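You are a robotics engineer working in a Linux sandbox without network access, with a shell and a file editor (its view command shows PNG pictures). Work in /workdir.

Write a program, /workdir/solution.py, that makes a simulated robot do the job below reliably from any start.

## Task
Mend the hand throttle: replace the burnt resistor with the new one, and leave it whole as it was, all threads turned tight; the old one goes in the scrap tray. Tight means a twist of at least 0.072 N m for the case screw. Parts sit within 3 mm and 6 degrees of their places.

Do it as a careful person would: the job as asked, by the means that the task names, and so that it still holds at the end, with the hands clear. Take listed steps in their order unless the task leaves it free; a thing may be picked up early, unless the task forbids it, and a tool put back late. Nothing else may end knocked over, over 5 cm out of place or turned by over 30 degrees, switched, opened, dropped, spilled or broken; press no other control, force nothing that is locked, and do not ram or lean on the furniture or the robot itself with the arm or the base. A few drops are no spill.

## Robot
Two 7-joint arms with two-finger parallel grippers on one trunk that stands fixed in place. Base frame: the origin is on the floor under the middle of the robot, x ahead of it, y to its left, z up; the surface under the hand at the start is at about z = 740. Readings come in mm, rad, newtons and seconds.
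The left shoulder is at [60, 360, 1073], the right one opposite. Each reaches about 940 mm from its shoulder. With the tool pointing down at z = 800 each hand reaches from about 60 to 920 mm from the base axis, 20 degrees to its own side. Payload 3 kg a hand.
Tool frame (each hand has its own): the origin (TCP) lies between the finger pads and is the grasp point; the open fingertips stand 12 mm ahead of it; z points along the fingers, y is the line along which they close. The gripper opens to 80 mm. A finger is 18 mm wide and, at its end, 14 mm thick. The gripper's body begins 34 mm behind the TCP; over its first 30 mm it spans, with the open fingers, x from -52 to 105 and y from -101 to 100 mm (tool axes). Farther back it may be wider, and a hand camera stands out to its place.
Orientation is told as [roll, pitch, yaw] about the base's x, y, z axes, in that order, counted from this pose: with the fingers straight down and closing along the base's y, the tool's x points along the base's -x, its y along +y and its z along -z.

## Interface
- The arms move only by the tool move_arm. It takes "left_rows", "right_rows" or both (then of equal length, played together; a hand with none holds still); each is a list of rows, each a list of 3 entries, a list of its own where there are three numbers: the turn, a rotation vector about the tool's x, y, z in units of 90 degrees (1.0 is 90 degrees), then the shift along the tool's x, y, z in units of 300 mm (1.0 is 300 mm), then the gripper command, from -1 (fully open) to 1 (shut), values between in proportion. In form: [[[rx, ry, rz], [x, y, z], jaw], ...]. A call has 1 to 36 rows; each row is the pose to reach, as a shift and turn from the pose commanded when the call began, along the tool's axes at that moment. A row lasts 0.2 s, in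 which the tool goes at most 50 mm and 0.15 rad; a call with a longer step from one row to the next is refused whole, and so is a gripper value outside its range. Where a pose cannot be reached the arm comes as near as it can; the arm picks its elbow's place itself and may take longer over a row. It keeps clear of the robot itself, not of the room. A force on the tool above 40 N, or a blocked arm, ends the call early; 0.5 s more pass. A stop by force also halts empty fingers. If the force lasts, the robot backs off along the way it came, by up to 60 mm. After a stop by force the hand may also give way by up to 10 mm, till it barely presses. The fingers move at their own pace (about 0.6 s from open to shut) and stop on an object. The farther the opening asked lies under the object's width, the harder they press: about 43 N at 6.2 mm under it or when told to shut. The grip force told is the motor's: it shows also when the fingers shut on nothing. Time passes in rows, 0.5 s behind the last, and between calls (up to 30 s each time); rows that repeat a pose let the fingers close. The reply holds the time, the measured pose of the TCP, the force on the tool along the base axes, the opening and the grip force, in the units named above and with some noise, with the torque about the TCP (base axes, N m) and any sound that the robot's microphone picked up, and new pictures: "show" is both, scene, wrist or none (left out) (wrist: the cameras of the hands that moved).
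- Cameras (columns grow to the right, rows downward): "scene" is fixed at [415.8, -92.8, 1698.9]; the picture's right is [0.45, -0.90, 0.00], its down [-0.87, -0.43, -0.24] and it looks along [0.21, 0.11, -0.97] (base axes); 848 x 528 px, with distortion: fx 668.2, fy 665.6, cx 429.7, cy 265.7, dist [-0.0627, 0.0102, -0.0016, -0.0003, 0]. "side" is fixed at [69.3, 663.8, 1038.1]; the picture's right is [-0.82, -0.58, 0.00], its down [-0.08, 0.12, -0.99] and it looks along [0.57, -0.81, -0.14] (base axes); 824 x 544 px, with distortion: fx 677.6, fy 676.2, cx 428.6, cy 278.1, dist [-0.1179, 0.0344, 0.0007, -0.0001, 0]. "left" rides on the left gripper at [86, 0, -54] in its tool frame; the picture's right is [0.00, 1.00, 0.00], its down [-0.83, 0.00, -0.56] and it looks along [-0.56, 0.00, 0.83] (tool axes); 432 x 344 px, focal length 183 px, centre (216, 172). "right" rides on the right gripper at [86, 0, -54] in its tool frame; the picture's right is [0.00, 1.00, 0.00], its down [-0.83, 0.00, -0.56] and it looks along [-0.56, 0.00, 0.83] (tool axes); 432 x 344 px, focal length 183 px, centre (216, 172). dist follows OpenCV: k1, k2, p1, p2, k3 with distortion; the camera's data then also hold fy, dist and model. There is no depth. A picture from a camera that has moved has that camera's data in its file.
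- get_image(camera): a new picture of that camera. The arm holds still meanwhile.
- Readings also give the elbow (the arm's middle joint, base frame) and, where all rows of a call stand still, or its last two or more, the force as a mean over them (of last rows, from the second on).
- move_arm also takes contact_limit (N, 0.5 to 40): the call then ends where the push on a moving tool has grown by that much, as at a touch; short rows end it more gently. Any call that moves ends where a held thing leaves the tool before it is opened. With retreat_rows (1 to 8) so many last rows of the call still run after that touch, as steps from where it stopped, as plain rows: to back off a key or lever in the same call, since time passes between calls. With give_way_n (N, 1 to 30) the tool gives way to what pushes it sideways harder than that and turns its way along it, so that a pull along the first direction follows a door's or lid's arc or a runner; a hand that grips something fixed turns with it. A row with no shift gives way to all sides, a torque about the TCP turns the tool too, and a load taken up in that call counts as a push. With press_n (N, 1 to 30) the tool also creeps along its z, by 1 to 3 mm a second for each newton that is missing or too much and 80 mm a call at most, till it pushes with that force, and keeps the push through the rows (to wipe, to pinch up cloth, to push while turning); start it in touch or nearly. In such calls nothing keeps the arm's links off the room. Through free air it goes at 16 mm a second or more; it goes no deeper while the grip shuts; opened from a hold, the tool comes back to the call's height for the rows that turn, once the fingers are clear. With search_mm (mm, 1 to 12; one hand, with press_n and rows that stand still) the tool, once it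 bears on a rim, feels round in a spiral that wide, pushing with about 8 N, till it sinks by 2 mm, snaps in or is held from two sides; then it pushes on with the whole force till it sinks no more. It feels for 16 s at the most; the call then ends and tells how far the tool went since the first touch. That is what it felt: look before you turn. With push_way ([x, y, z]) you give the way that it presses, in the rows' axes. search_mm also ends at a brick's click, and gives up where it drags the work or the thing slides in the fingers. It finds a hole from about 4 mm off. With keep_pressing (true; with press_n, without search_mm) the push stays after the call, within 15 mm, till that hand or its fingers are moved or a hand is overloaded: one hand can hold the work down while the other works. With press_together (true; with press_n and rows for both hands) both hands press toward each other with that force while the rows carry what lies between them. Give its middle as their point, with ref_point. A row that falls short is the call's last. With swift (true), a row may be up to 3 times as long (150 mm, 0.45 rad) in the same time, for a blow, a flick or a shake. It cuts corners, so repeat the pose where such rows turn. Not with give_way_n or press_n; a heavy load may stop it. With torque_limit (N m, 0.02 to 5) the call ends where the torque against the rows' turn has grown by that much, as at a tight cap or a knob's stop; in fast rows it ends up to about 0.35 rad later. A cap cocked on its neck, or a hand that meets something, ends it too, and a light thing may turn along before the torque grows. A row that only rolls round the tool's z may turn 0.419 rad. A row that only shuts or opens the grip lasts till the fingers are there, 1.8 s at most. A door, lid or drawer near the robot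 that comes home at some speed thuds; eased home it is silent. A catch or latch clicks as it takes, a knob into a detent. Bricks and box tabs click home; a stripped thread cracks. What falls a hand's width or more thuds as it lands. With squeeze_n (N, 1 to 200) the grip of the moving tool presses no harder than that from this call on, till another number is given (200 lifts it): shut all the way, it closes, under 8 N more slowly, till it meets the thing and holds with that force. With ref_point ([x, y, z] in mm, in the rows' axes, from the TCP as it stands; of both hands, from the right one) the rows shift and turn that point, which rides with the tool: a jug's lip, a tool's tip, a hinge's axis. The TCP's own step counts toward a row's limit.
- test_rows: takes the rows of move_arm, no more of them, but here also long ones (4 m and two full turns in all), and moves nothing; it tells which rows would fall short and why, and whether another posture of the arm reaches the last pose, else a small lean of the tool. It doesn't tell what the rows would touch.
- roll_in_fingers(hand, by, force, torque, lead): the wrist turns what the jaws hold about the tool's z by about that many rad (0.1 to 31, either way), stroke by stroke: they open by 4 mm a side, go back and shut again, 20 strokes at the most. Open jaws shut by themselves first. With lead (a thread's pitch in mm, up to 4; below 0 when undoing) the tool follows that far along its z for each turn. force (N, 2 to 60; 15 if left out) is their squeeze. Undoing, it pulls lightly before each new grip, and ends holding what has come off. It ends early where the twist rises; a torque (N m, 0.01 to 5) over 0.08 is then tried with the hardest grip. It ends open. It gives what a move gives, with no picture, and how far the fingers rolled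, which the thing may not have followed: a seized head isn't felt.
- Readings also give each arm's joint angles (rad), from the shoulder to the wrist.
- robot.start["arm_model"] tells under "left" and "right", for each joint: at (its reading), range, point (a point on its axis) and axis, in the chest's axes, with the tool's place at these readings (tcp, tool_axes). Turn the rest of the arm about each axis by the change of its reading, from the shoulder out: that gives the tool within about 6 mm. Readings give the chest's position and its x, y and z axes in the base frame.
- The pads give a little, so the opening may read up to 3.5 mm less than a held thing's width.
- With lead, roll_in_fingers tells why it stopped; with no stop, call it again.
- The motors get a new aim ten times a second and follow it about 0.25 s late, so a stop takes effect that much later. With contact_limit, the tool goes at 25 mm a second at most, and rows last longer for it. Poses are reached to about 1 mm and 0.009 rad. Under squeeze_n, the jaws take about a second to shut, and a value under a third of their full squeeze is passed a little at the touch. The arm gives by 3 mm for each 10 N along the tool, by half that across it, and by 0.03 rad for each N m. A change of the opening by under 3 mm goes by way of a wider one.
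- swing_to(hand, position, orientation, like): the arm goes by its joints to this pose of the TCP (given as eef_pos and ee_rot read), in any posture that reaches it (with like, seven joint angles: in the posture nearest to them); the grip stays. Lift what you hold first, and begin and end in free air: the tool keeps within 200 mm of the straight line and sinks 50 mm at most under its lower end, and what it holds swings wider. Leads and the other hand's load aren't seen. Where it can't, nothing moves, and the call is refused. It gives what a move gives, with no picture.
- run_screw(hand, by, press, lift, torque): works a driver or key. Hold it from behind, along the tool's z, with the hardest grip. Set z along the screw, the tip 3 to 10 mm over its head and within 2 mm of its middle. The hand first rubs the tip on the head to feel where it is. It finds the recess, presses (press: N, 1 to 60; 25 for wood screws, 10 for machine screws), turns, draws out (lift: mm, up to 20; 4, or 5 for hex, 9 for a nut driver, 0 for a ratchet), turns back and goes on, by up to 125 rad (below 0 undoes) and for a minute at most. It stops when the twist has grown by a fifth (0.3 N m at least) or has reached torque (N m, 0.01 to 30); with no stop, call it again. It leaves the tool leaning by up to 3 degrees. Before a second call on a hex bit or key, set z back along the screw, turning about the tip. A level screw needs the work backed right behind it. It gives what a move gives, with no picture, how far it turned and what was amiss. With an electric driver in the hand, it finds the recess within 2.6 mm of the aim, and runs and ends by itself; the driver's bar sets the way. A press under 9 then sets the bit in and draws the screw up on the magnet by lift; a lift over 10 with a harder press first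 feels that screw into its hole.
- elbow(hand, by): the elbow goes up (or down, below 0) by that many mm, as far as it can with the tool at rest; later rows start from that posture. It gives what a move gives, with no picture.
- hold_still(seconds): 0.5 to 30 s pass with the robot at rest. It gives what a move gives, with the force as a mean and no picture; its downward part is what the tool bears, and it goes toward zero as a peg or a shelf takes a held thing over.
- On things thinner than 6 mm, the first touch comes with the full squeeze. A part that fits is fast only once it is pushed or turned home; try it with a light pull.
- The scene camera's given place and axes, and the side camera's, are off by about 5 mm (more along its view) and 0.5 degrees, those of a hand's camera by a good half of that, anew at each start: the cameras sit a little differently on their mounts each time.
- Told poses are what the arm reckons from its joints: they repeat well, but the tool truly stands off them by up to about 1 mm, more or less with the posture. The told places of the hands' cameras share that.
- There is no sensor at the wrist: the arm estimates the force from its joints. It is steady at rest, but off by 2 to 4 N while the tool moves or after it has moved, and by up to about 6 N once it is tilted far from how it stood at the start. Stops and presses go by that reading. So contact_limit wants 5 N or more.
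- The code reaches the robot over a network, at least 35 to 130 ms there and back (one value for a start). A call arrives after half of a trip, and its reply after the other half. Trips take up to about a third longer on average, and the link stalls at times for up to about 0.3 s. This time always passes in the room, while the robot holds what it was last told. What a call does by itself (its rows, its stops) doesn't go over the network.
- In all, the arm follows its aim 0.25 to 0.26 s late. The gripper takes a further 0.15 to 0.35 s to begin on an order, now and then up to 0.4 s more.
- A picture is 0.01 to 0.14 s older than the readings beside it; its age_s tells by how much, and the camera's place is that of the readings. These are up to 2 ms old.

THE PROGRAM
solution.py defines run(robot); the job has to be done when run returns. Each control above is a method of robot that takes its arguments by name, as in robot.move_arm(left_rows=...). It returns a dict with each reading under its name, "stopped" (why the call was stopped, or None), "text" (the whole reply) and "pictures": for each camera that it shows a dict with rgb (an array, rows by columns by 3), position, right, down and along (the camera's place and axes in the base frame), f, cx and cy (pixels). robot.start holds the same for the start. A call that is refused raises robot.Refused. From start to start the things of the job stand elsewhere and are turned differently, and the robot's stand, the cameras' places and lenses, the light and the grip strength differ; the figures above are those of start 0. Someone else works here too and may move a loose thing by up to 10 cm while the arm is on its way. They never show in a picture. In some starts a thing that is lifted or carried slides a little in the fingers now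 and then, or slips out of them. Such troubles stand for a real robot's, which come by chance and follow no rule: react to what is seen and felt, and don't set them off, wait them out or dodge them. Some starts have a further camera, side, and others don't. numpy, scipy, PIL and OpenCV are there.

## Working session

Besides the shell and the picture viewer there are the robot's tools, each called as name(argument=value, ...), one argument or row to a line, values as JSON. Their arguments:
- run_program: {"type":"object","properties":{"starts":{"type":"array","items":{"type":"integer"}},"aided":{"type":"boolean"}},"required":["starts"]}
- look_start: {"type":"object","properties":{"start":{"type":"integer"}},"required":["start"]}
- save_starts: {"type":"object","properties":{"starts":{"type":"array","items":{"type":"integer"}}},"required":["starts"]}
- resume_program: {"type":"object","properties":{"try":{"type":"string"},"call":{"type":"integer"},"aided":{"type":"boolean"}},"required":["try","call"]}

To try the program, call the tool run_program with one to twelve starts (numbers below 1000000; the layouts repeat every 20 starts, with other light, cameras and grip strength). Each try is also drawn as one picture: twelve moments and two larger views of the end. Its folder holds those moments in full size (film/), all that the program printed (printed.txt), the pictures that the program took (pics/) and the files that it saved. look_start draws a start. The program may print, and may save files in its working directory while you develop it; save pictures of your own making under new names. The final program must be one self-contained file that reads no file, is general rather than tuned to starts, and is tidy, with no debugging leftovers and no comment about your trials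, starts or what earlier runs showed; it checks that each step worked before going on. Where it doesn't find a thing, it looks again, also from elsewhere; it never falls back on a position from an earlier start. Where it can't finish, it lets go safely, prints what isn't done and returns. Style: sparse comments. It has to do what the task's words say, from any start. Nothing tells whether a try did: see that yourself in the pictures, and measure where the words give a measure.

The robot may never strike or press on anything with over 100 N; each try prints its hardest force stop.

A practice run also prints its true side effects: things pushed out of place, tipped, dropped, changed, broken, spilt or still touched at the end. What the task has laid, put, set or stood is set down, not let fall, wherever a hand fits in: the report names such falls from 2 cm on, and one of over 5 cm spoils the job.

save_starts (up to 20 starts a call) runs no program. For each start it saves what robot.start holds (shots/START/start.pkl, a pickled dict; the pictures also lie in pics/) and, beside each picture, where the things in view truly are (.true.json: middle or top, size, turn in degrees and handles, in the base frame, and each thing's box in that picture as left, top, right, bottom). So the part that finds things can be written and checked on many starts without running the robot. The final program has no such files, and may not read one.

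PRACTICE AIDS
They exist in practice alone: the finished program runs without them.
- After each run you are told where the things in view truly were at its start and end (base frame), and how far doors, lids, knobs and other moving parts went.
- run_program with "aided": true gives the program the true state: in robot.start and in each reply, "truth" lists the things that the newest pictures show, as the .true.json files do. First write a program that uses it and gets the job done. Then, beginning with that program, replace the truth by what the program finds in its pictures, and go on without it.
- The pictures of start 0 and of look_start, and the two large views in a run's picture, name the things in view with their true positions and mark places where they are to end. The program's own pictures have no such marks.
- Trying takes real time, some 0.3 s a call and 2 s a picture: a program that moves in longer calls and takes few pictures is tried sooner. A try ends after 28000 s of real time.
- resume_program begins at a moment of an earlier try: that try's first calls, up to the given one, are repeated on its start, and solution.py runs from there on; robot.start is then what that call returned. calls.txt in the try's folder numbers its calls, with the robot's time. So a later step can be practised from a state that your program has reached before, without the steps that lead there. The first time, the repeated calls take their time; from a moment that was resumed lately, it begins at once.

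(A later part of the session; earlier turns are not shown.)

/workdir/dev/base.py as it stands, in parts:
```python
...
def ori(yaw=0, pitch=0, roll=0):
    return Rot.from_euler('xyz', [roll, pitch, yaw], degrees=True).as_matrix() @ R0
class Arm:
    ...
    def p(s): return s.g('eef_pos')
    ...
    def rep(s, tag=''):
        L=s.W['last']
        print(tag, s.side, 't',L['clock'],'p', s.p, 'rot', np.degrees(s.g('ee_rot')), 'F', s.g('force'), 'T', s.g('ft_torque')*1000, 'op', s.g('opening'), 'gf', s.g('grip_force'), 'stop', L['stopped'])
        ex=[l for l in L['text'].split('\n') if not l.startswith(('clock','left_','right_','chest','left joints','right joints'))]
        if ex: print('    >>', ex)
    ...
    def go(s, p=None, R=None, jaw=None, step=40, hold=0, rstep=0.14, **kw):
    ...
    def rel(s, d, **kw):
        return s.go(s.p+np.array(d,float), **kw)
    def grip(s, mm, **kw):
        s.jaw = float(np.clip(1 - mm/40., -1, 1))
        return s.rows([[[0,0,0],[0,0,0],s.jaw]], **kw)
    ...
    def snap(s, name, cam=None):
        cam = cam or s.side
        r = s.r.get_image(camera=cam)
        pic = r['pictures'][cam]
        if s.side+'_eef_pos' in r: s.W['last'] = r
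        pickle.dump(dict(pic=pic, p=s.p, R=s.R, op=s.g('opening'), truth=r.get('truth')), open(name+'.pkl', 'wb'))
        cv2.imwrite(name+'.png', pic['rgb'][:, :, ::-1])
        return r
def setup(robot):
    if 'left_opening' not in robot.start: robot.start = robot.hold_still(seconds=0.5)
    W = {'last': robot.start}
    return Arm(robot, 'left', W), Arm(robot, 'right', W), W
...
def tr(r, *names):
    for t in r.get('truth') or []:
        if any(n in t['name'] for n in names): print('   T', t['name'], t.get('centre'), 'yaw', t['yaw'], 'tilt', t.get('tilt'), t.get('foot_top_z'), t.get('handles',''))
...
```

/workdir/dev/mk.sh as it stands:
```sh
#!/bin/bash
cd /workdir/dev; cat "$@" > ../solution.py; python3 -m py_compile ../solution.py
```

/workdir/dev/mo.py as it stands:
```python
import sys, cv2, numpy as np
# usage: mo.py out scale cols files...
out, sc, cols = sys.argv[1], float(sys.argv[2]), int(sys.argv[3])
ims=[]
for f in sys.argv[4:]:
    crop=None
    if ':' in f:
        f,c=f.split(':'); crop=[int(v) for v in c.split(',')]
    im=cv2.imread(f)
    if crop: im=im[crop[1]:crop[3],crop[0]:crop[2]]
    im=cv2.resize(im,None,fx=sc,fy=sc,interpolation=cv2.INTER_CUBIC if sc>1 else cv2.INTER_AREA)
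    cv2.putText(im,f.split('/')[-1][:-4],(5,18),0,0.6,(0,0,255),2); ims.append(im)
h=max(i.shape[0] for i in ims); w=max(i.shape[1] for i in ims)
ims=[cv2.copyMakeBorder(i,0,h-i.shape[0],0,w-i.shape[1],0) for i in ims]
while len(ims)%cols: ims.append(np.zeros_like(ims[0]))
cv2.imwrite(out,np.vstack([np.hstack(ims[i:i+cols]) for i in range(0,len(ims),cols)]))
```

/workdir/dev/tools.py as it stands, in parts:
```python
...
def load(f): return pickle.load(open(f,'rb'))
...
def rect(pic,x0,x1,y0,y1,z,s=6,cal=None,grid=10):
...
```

View /workdir/z.png

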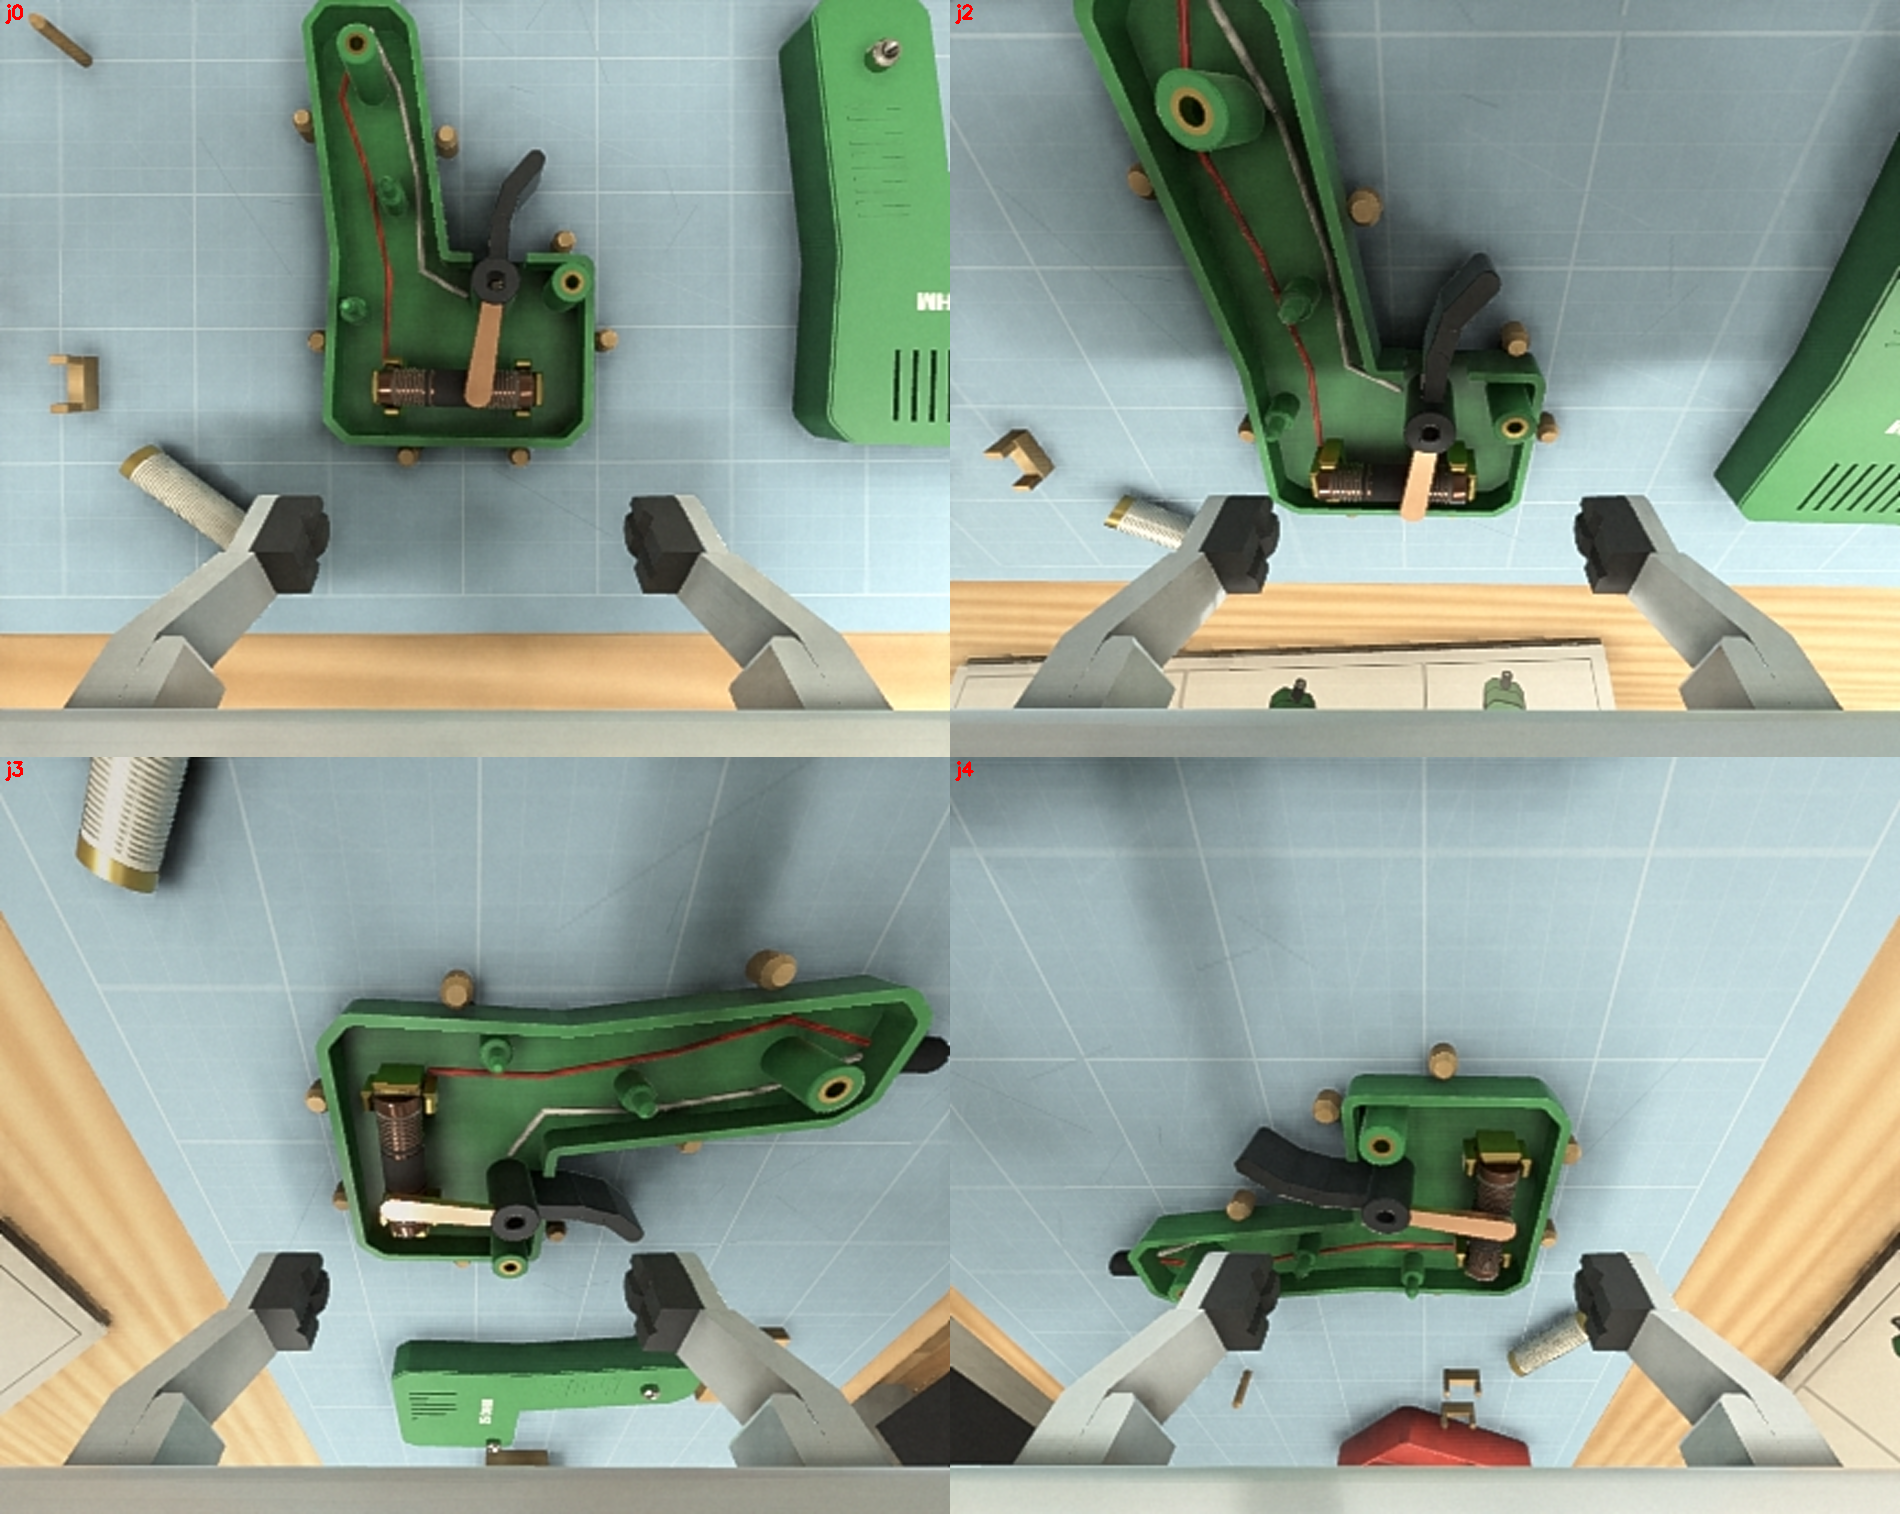

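```bash
cd /workdir/dev
python3 - <<'E'
from tools import *
a=[rect(load(f'../runs/008_start0/{n}.pkl')['pic'],525,645,20,130,z,5.8) for n,z in (('j0',760),('j0',770),('j3',770),('j4',770),('j5',770),('j2',770))]
cv2.imwrite('../z.png',np.vstack([np.hstack(a[:3]),np.hstack(a[3:])]))
E
```

```text
(no output)
```

View /workdir/z.png

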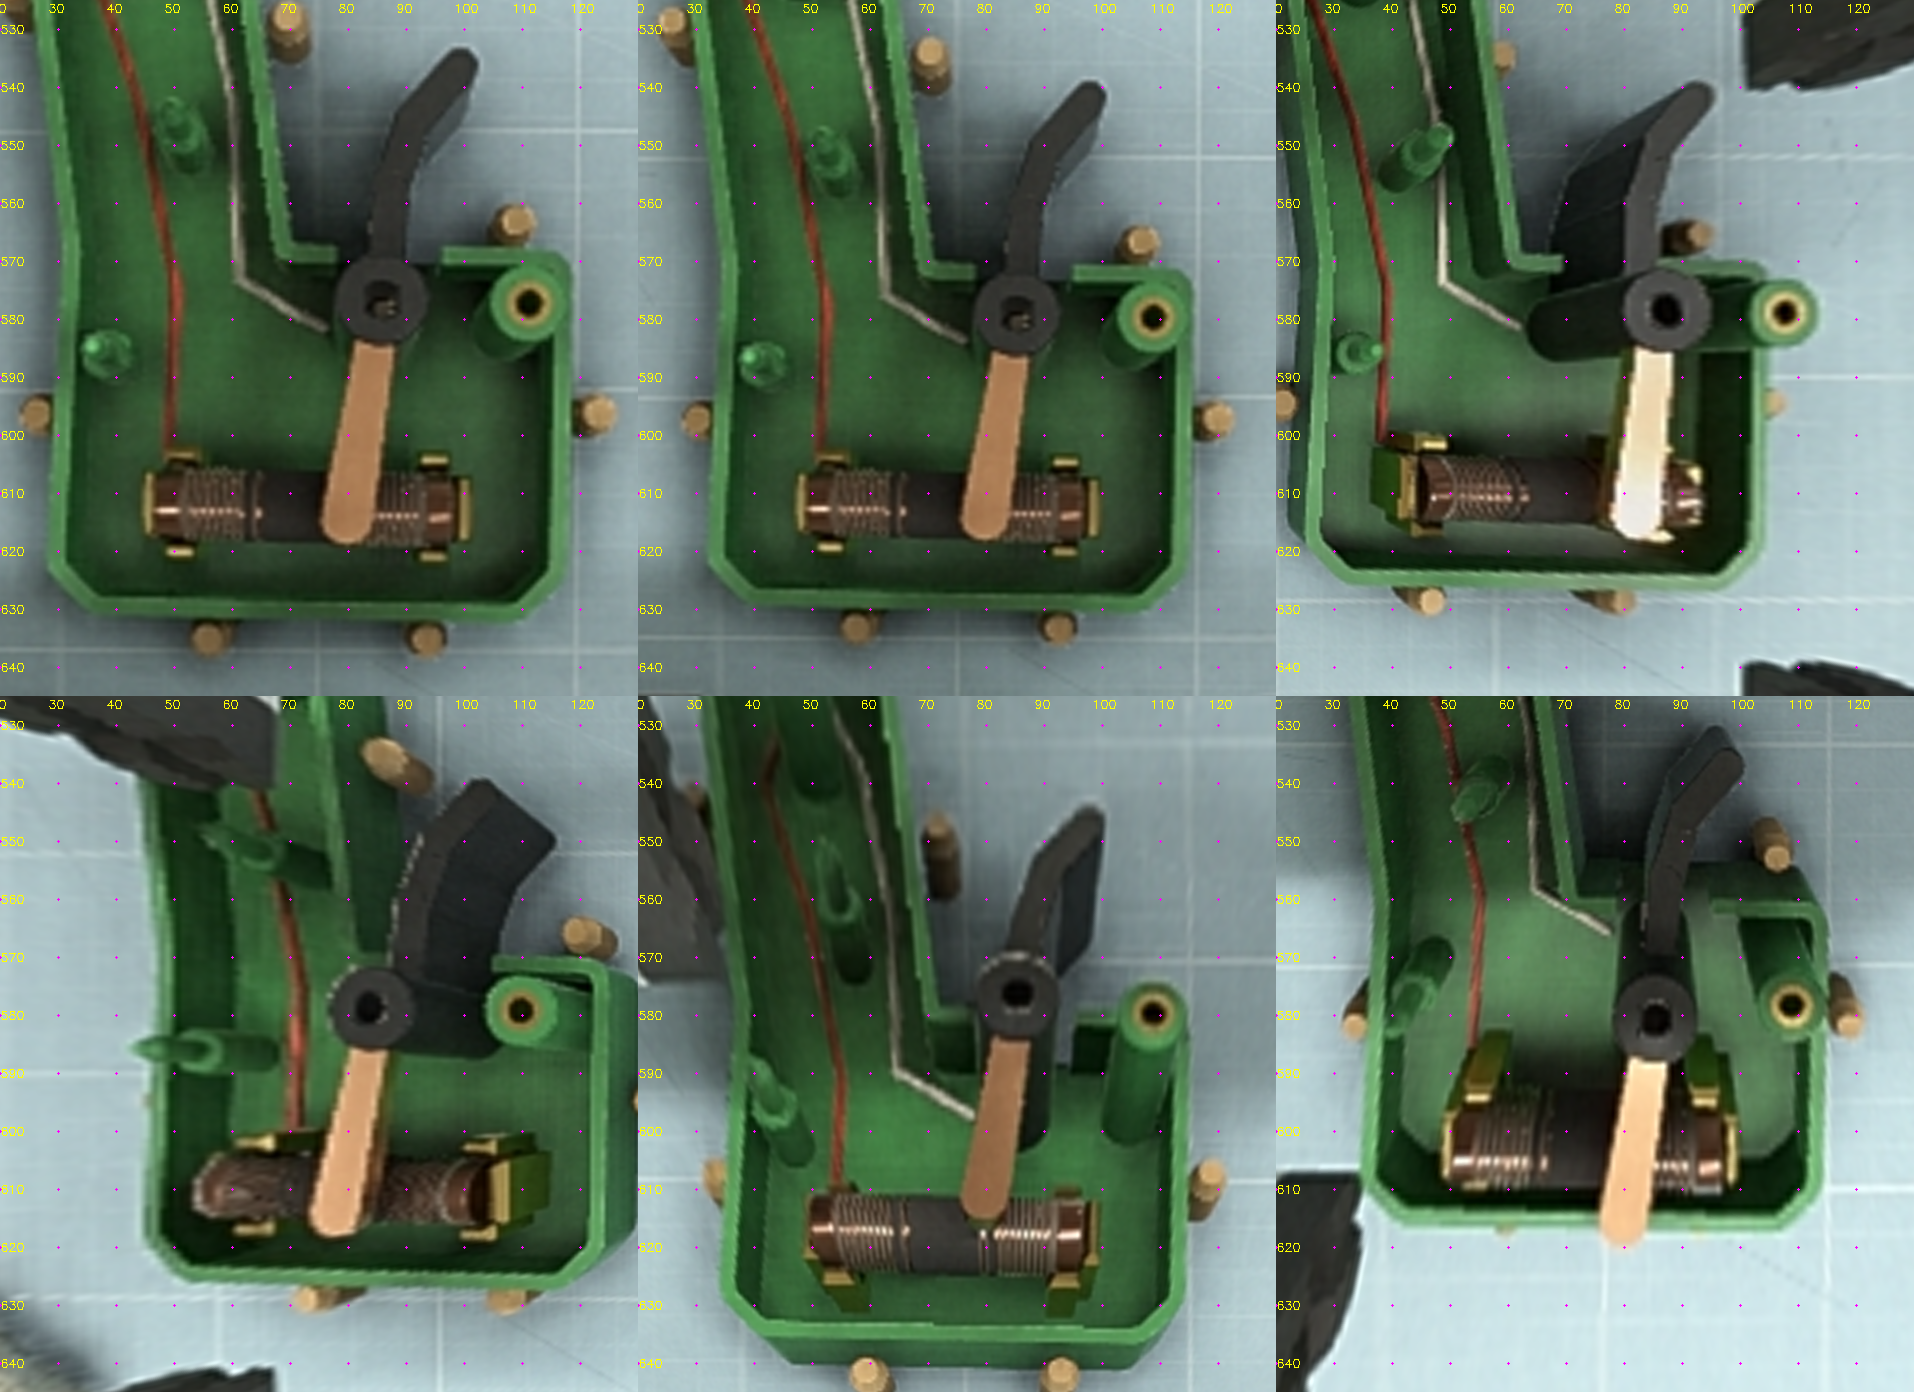

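```bash
cd /workdir/dev; cat > pre1.py <<'E'
def pre(robot):
    L, R, W = setup(robot)
    L.rel([0,170,0]); L.rel([0,0,-57.5],step=20); L.grip(55); L.rel([0,0,40], jaw=1-16/40)
    return L,R,W
E
cat > e8.py <<'E'
def run(robot):
    L,R,W=pre(robot)
    L.go([559,87,800], ori(-8), hold=1); L.snap('k0')
    L.go([559,87,773.5], ori(-8), hold=1, step=10); L.go([559,87,773.5], ori(-8), hold=1); L.rep(); L.snap('k1')
    L.grip(0); L.rep(); tr(L.snap('k2'),'trig','throttle case'); p=L.p
    L.rel([0,0,10],step=2,hold=1); L.rep(); tr(L.snap('k3'),'trig','throttle case')
    L.rel([0,0,20],step=4,hold=1); L.rep(); tr(L.snap('k4'),'trig','throttle case')
    L.go([430,110,L.p[2]]); L.go([430,110,775]); L.rel([0,0,-12],step=1.5,contact_limit=5); L.rep(); tr(L.snap('k5'),'trig')
    L.grip(20); L.rel([0,0,35],hold=3); tr(L.snap('k6'),'trig')
    L.go([650,80,800], ori(0,34), jaw=-1, hold=1); L.rep(); tr(L.snap('l0'),'trig','burnt','throttle case')
    L.go([590,85,800], ori(0,0), hold=1); L.snap('l1')
    L.go([590,85,800], ori(90,0), hold=1); L.snap('l2')
    L.go([612,73,800], ori(-1,0), jaw=1-60/40, hold=1); L.snap('l3')
    L.go([612,73,780]); L.rel([0,0,-12],step=1.5,contact_limit=5); L.rep(); L.snap('l4')
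    L.grip(52); L.rel([0,0,5],hold=1); L.rel([0,0,-8],step=1.5,contact_limit=5); L.rep(); L.snap('l5')
    L.rel([0,0,.7],hold=1); L.grip(0); L.rep(); tr(L.snap('l6'),'burnt','throttle case')
    L.rel([0,0,4],step=1,hold=2); L.rep(); tr(L.snap('l7'),'burnt','throttle case')
    L.rel([0,0,20],step=4,hold=2); L.rep(); tr(L.snap('l8'),'burnt','throttle case')
E
./mk.sh base.py pre1.py e8.py
```

```text
(no output)
```

resume_program(
  try="runs/007_start0",
  call=57,
  aided=true,
)

```text
start 0: the program ran to its end; ended at 230 s after 44 calls; force stops 0; side effects: grip case was pushed out of place; grip case is still touched; picture: runs/009_start0/film.png
truly, at the start (base frame, mm): new resistor middle [652.0, -21.0, 752.0], turned -127.0 degrees; wiper trigger middle [575.0, 91.0, 760.0], turned -90.0 degrees; throttle cover middle [555.0, 70.0, 767.0], turned -90.0 degrees; case screw middle [577.0, 111.0, 771.0], turned -90.0 degrees; case screw middle [503.0, 42.0, 771.0], turned -90.0 degrees; burnt resistor middle [611.0, 75.0, 760.0], turned -90.0 degrees; scrap tray inside top [596.0, -167.0, 750.0], turned -37.0 degrees; stubby screwdriver middle [559.0, 371.0, 794.0], turned 76.0 degrees; scrap tray middle [596.0, -167.0, 757.0], turned -37.0 degrees; throttle work board middle [540.0, 75.0, 760.0], turned -90.0 degrees; throttle case middle [549.0, 70.0, 757.0], turned -90.0 degrees
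truly, at the end (base frame, mm): new resistor middle [652.0, -21.0, 753.0], turned -127.0 degrees; wiper trigger middle [450.0, 112.0, 757.0], turned -84.0 degrees; throttle cover middle [555.0, 240.0, 754.0], turned -92.0 degrees; case screw middle [579.0, 280.0, 758.0], turned 56.0 degrees; case screw middle [502.0, 213.0, 758.0], turned 31.0 degrees; burnt resistor middle [611.0, 72.0, 785.0], turned -92.0 degrees; scrap tray inside top [596.0, -167.0, 750.0], turned -37.0 degrees; throttle case middle [549.0, 70.0, 782.0], turned -92.0 degrees; throttle work board middle [540.0, 75.0, 760.0], turned -90.0 degrees; scrap tray middle [596.0, -167.0, 757.0], turned -37.0 degrees; throttle leaflet middle [887.0, -9.0, 873.0], turned -85.0 degrees; stubby screwdriver middle [558.0, 371.0, 794.0], turned 59.0 degrees
tool changed by as much as was asked; the commanded pose now lies on the row's line, as far along as the tool got
    >> ["stopped in row 3 (left hand): the force on the tool changed by as much as was asked; the commanded pose now lies on the row's line, as far along as the tool got"]
   T wiper trigger [450.0, 112.0, 757.0] yaw -84.0 tilt 2 [745.0, 770.0] 
   T wiper trigger [450.0, 112.0, 757.0] yaw -84.0 tilt 0 [746.0, 768.0] 
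 left t 207.2 p [649.8  81.3 800.3] rot [ 0.11 33.69  0.29] F [ 0.8  1.8 -0.3] T [-250.   40.  240.] op 79.8 gf 0.1 stop None
   T wiper trigger [450.0, 112.0, 757.0] yaw -84.0 tilt 0 [746.0, 768.0] 
   T burnt resistor [612.0, 73.0, 760.0] yaw -91.0 tilt 0 [754.0, 766.0] 
   T throttle case [549.0, 70.0, 757.0] yaw -91.0 tilt 0 [746.0, 769.0] 
 left t 219.1 p [612.5  72.4 771.3] rot [ 0.23  0.4  -0.97] F [1.5 1.5 2. ] T [-130.  220.   50.] op 59.8 gf 0.1 stop stopped in row 8 (left hand): the force on the tool changed by as much as was asked; the commanded pose now lies on the row's line, as far along as the tool got
    >> ["stopped in row 8 (left hand): the force on the tool changed by as much as was asked; the commanded pose now lies on the row's line, as far along as the tool got"]
 left t 223.8 p [612.5  73.  771.1] rot [ 0.   -0.11 -0.97] F [0.5 0.7 1.2] T [-150.   40.   30.] op 56.1 gf 24.7 stop stopped in row 6 (left hand): the force on the tool changed by as much as was asked; the commanded pose now lies on the row's line, as far along as the tool got
    >> ["stopped in row 6 (left hand): the force on the tool changed by as much as was asked; the commanded pose now lies on the row's line, as far along as the tool got"]
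 left t 226.2 p [612.6  73.1 771.7] rot [ 0.11 -0.17 -0.97] F [ 1.9  0.8 -1. ] T [-100.  120.   70.] op 55.9 gf 42.2 stop None
   T burnt resistor [611.0, 72.0, 761.0] yaw -92.0 tilt 3 [754.0, 767.0] 
   T throttle case [549.0, 70.0, 758.0] yaw -92.0 tilt 0 [746.0, 770.0] 
 left t 228.1 p [612.5  73.1 776.1] rot [ 0.11 -0.17 -0.97] F [ 0.5  0.2 -0.2] T [-90. -10.  10.] op 55.9 gf 42.0 stop None
   T burnt resistor [612.0, 72.0, 765.0] yaw -92.0 tilt 3 [758.0, 772.0] 
   T throttle case [549.0, 70.0, 762.0] yaw -92.0 tilt 0 [751.0, 774.0] 
 left t 230.2 p [611.9  72.7 795.9] rot [ 0.11 -0.17 -0.97] F [ 0.4 -0.8 -0.1] T [-50.   0.   0.] op 55.9 gf 41.3 stop None
   T burnt resistor [611.0, 72.0, 785.0] yaw -92.0 tilt 2 [778.0, 792.0] 
   T throttle case [549.0, 70.0, 782.0] yaw -92.0 tilt 0 [770.0, 794.0]
```

```bash
cd /workdir/runs/009_start0;  head -14 printed.txt | cut -c1-130; python3 ../../dev/mo.py /workdir/z.png 2.5 3 k{1,2,4,6}.png:86,120,346,320 l{1,2,4,5,8}.png:86,120,346,320
```

```text
 left t 193.5 p [558.7  86.7 772.8] rot [ 0.    0.   -8.02] F [-0.4 -0.8  0. ] T [ 40. 100. -10.] op 15.5 gf 0.0 stop None
 left t 194.8 p [558.8  86.7 772.9] rot [ 0.    0.   -8.02] F [-0.7 -1.1 -0.6] T [ 60.  50. -50.] op 6.2 gf 43.0 stop None
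   T wiper trigger [576.0, 89.0, 761.0] yaw -87.0 tilt 2 [748.0, 773.0] 
   T throttle case [550.0, 69.0, 757.0] yaw -91.0 tilt 0 [746.0, 769.0] 
 left t 196.7 p [558.4  86.9 783.1] rot [ 0.    0.   -8.02] F [-1.7  0.2 -1.1] T [-190.   10.  -10.] op 6.2 gf 43.0 stop None
   T wiper trigger [577.0, 89.0, 770.0] yaw -86.0 tilt 2 [757.0, 783.0] 
   T throttle case [549.0, 70.0, 757.0] yaw -91.0 tilt 0 [746.0, 769.0] 
 left t 198.6 p [558.6  87.5 803.3] rot [ 0.    0.   -8.02] F [ 0.8  0.3 -0.6] T [-110.   90.   50.] op 6.2 gf 43.4 stop None
   T wiper trigger [577.0, 90.0, 790.0] yaw -86.0 tilt 2 [777.0, 803.0] 
   T throttle case [549.0, 70.0, 757.0] yaw -91.0 tilt 0 [746.0, 769.0] 
 left t 202.3 p [430.1 109.8 772.9] rot [ 0.    0.   -8.02] F [ 0.9 -1.6  0. ] T [ 50. 170.  70.] op 6.2 gf 43.0 stop stopped in r
    >> ["stopped in row 3 (left hand): the force on the tool changed by as much as was asked; the commanded pose now lies on the r
   T wiper trigger [450.0, 112.0, 757.0] yaw -84.0 tilt 2 [745.0, 770.0] 
   T wiper trigger [450.0, 112.0, 757.0] yaw -84.0 tilt 0 [746.0, 768.0] 
```

View /workdir/z.png

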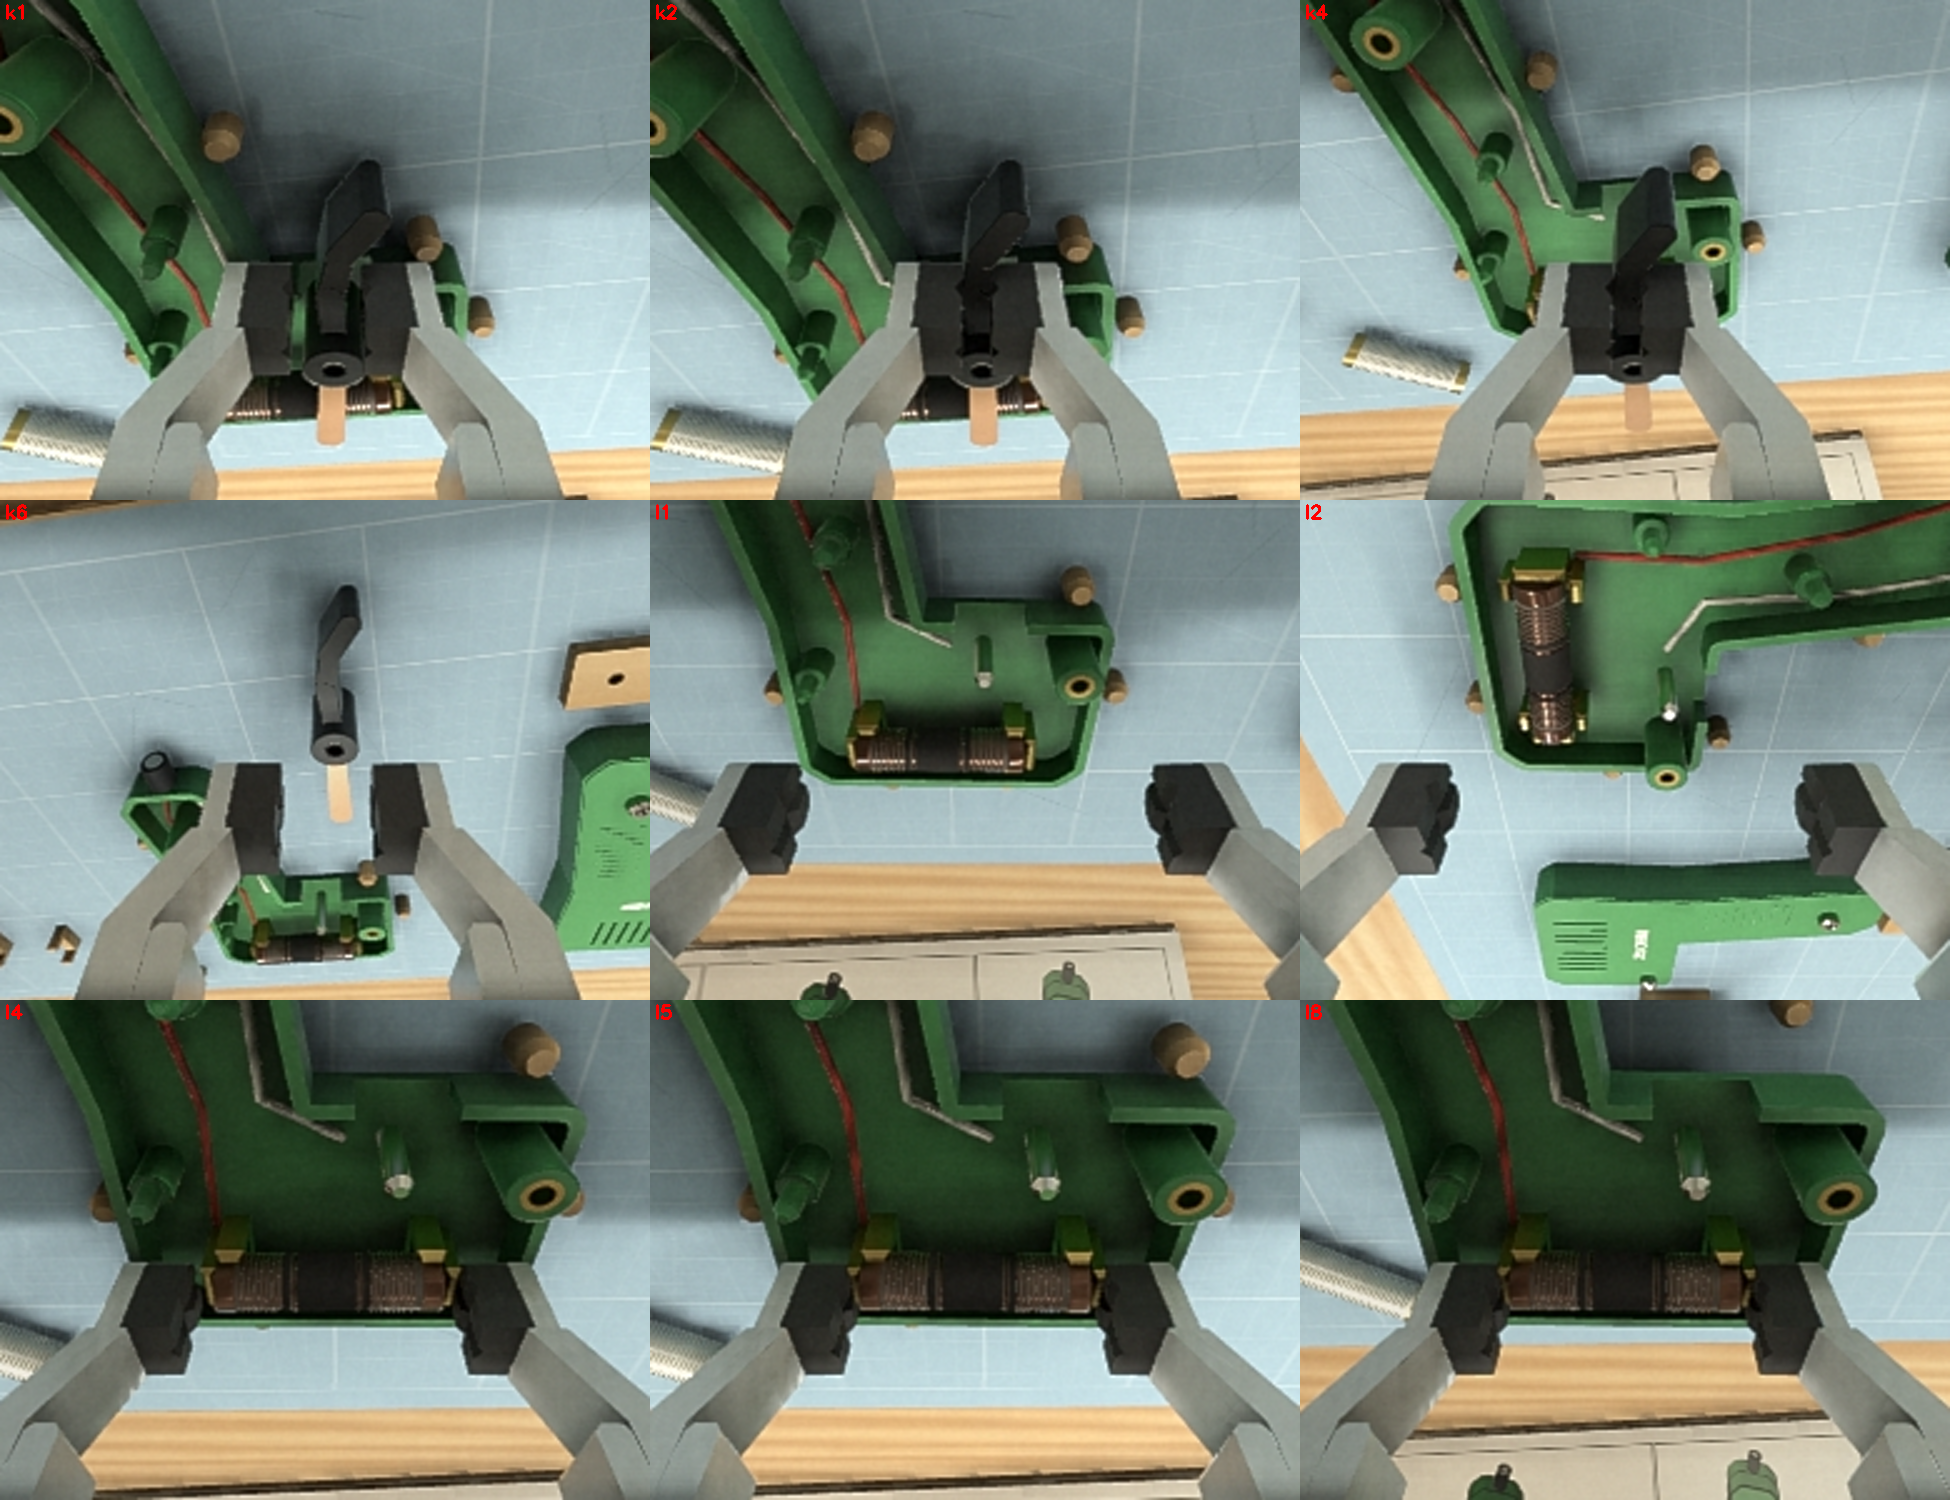

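```bash
cd /workdir/dev; cat >> pre1.py <<'E'
def pre2(robot):
    L,R,W=pre(robot)
    L.go([559,87,800], ori(-8))
    L.go([559,87,773.5], ori(-8), hold=1, step=10)
    L.grip(0); L.rel([0,0,30],step=5)
    L.go([430,110,L.p[2]]); L.go([430,110,772.5],step=10,hold=1); L.grip(22); L.rel([0,0,35])
    return L,R,W
E
cat > e9.py <<'E'
def run(robot):
    L,R,W=pre2(robot)
    L.go([612,73,800], ori(89,0), jaw=1-22/40, hold=1); L.snap('m0')
    L.go([612,73,775],hold=1); L.rel([0,0,-8],step=1.5,contact_limit=5); L.rep(); 
    L.rel([0,0,.5],hold=1); L.rep(); L.snap('m1'); L.grip(0,squeeze_n=25); L.rep(); tr(L.snap('m2'),'burnt','throttle case')
    p=L.p
    L.rel([0,0,4],step=1,hold=2); L.rep(); tr(L.snap('m3'),'burnt','throttle case')
    L.rel([0,0,8],step=2,hold=2); L.rep(); tr(L.snap('m4'),'burnt','throttle case')
    L.go(p,step=2,hold=1); L.rep(); L.grip(22); L.rel([0,0,25]); tr(L.snap('m5'),'burnt','throttle case')
    L.go([612,73,800], ori(-1,0), jaw=1-53/40, hold=1); 
    L.go([612,73,780],hold=1); L.rel([0,0,-10],step=1.5,contact_limit=5); L.rep(); L.snap('m6')
    L.rel([0,0,.5],hold=1); L.grip(0); L.rep(); tr(L.snap('m7'),'burnt','throttle case')
    L.rel([0,0,10],step=2,hold=2); L.rep(); tr(L.snap('m8'),'burnt','throttle case')
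E
./mk.sh base.py pre1.py e9.py
```

```text
(no output)
```

resume_program(
  try="runs/007_start0",
  call=57,
  aided=true,
)

```text
start 0: the program ran to its end; ended at 228 s after 37 calls; force stops 0; side effects: grip burnt is still touched; picture: runs/010_start0/film.png
truly, at the start (base frame, mm): new resistor middle [652.0, -21.0, 752.0], turned -127.0 degrees; wiper trigger middle [575.0, 91.0, 760.0], turned -90.0 degrees; throttle cover middle [555.0, 70.0, 767.0], turned -90.0 degrees; case screw middle [577.0, 111.0, 771.0], turned -90.0 degrees; case screw middle [503.0, 42.0, 771.0], turned -90.0 degrees; burnt resistor middle [611.0, 75.0, 760.0], turned -90.0 degrees; scrap tray inside top [596.0, -167.0, 750.0], turned -37.0 degrees; stubby screwdriver middle [559.0, 371.0, 794.0], turned 76.0 degrees; scrap tray middle [596.0, -167.0, 757.0], turned -37.0 degrees; throttle work board middle [540.0, 75.0, 760.0], turned -90.0 degrees; throttle case middle [549.0, 70.0, 757.0], turned -90.0 degrees
truly, at the end (base frame, mm): new resistor middle [652.0, -21.0, 753.0], turned -127.0 degrees; wiper trigger middle [448.0, 113.0, 757.0], turned -86.0 degrees; throttle cover middle [555.0, 240.0, 754.0], turned -92.0 degrees; case screw middle [579.0, 280.0, 758.0], turned 56.0 degrees; case screw middle [503.0, 213.0, 758.0], turned 30.0 degrees; burnt resistor middle [612.0, 73.0, 770.0], turned -91.0 degrees; scrap tray inside top [596.0, -167.0, 750.0], turned -36.0 degrees; throttle case middle [549.0, 70.0, 757.0], turned -91.0 degrees; throttle work board middle [540.0, 75.0, 760.0], turned -90.0 degrees; scrap tray middle [596.0, -167.0, 757.0], turned -36.0 degrees; throttle leaflet middle [887.0, -9.0, 873.0],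 turned -85.0 degrees; stubby screwdriver middle [558.0, 371.0, 794.0], turned 60.0 degrees
rce on the tool changed by as much as was asked; the commanded pose now lies on the row's line, as far along as the tool got
    >> ["stopped in row 6 (left hand): the force on the tool changed by as much as was asked; the commanded pose now lies on the row's line, as far along as the tool got"]
 left t 207.5 p [612.3  73.7 771.1] rot [-0.17  0.17 88.81] F [ 0.9 -0.6  1.2] T [-150.   90.   10.] op 22.3 gf 0.0 stop None
 left t 209.0 p [611.7  73.5 771.4] rot [ 0.   -0.11 88.81] F [0.9 0.6 0.5] T [-150.   90.  220.] op 11.8 gf 22.6 stop None
   T burnt resistor [612.0, 73.0, 760.0] yaw -91.0 tilt 4 [753.0, 767.0] 
   T throttle case [549.0, 70.0, 757.0] yaw -91.0 tilt 0 [746.0, 769.0] 
 left t 210.9 p [611.7  74.  775. ] rot [ 0.   -0.11 88.81] F [1.6 0.4 0. ] T [-70.  80.  20.] op 11.8 gf 22.7 stop None
   T burnt resistor [612.0, 73.0, 764.0] yaw -91.0 tilt 4 [757.0, 771.0] 
   T throttle case [549.0, 70.0, 757.0] yaw -91.0 tilt 0 [746.0, 769.0] 
 left t 212.8 p [611.9  73.1 783.5] rot [ 0.   -0.11 88.81] F [ 0.8 -0.7 -0.4] T [ 10. -60.  10.] op 11.8 gf 23.2 stop None
   T burnt resistor [612.0, 72.0, 773.0] yaw -91.0 tilt 4 [766.0, 779.0] 
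   T throttle case [549.0, 70.0, 757.0] yaw -91.0 tilt 0 [746.0, 769.0] 
 left t 215.2 p [611.7  74.5 771.6] rot [ 0.   -0.11 88.92] F [ 1.1 -0.1  0.9] T [-110.  -10.  -10.] op 11.8 gf 23.1 stop None
   T burnt resistor [612.0, 74.0, 760.0] yaw -91.0 tilt 0 [753.0, 766.0] 
   T throttle case [549.0, 70.0, 757.0] yaw -91.0 tilt 0 [746.0, 769.0] 
 left t 223.4 p [611.8  73.  775. ] rot [ 0.   -0.11 -0.69] F [1.5 1.4 0.9] T [-280.  180.  -10.] op 52.8 gf 0.1 stop stopped in row 7 (left hand): the force on the tool changed by as much as was asked; the commanded pose now lies on the row's line, as far along as the tool got
    >> ["stopped in row 7 (left hand): the force on the tool changed by as much as was asked; the commanded pose now lies on the row's line, as far along as the tool got"]
 left t 225.7 p [611.9  73.  775. ] rot [ 0.   -0.11 -0.8 ] F [1.6 0.8 0.3] T [-180.  150.   70.] op 49.0 gf 24.7 stop None
   T burnt resistor [612.0, 73.0, 760.0] yaw -91.0 tilt 1 [753.0, 767.0] 
   T throttle case [549.0, 70.0, 757.0] yaw -91.0 tilt 0 [746.0, 769.0] 
 left t 228.0 p [611.8  72.8 785.3] rot [ 0.   -0.11 -0.8 ] F [0.3 0.2 0.8] T [-170.  -40.  -20.] op 49.0 gf 24.6 stop None
   T burnt resistor [612.0, 73.0, 770.0] yaw -91.0 tilt 1 [763.0, 776.0] 
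   T throttle case [549.0, 70.0, 757.0] yaw -91.0 tilt 0 [746.0, 769.0]
```

```bash
cd /workdir/runs/010_start0;  grep -v ">>" printed.txt | head -14| cut -c1-130; python3 ../../dev/mo.py /workdir/z.png 3 3 m{1,2,4,6,7,8}.png:116,160,316,300
```

```text
 left t 206.5 p [612.3  73.7 771.1] rot [-0.17  0.17 88.81] F [ 0.7 -0.9  1.7] T [-130.   60.   10.] op 22.3 gf 0.3 stop stopped i
 left t 207.5 p [612.3  73.7 771.1] rot [-0.17  0.17 88.81] F [ 0.9 -0.6  1.2] T [-150.   90.   10.] op 22.3 gf 0.0 stop None
 left t 209.0 p [611.7  73.5 771.4] rot [ 0.   -0.11 88.81] F [0.9 0.6 0.5] T [-150.   90.  220.] op 11.8 gf 22.6 stop None
   T burnt resistor [612.0, 73.0, 760.0] yaw -91.0 tilt 4 [753.0, 767.0] 
   T throttle case [549.0, 70.0, 757.0] yaw -91.0 tilt 0 [746.0, 769.0] 
 left t 210.9 p [611.7  74.  775. ] rot [ 0.   -0.11 88.81] F [1.6 0.4 0. ] T [-70.  80.  20.] op 11.8 gf 22.7 stop None
   T burnt resistor [612.0, 73.0, 764.0] yaw -91.0 tilt 4 [757.0, 771.0] 
   T throttle case [549.0, 70.0, 757.0] yaw -91.0 tilt 0 [746.0, 769.0] 
 left t 212.8 p [611.9  73.1 783.5] rot [ 0.   -0.11 88.81] F [ 0.8 -0.7 -0.4] T [ 10. -60.  10.] op 11.8 gf 23.2 stop None
   T burnt resistor [612.0, 72.0, 773.0] yaw -91.0 tilt 4 [766.0, 779.0] 
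   T throttle case [549.0, 70.0, 757.0] yaw -91.0 tilt 0 [746.0, 769.0] 
 left t 215.2 p [611.7  74.5 771.6] rot [ 0.   -0.11 88.92] F [ 1.1 -0.1  0.9] T [-110.  -10.  -10.] op 11.8 gf 23.1 stop None
   T burnt resistor [612.0, 74.0, 760.0] yaw -91.0 tilt 0 [753.0, 766.0] 
   T throttle case [549.0, 70.0, 757.0] yaw -91.0 tilt 0 [746.0, 769.0] 
```

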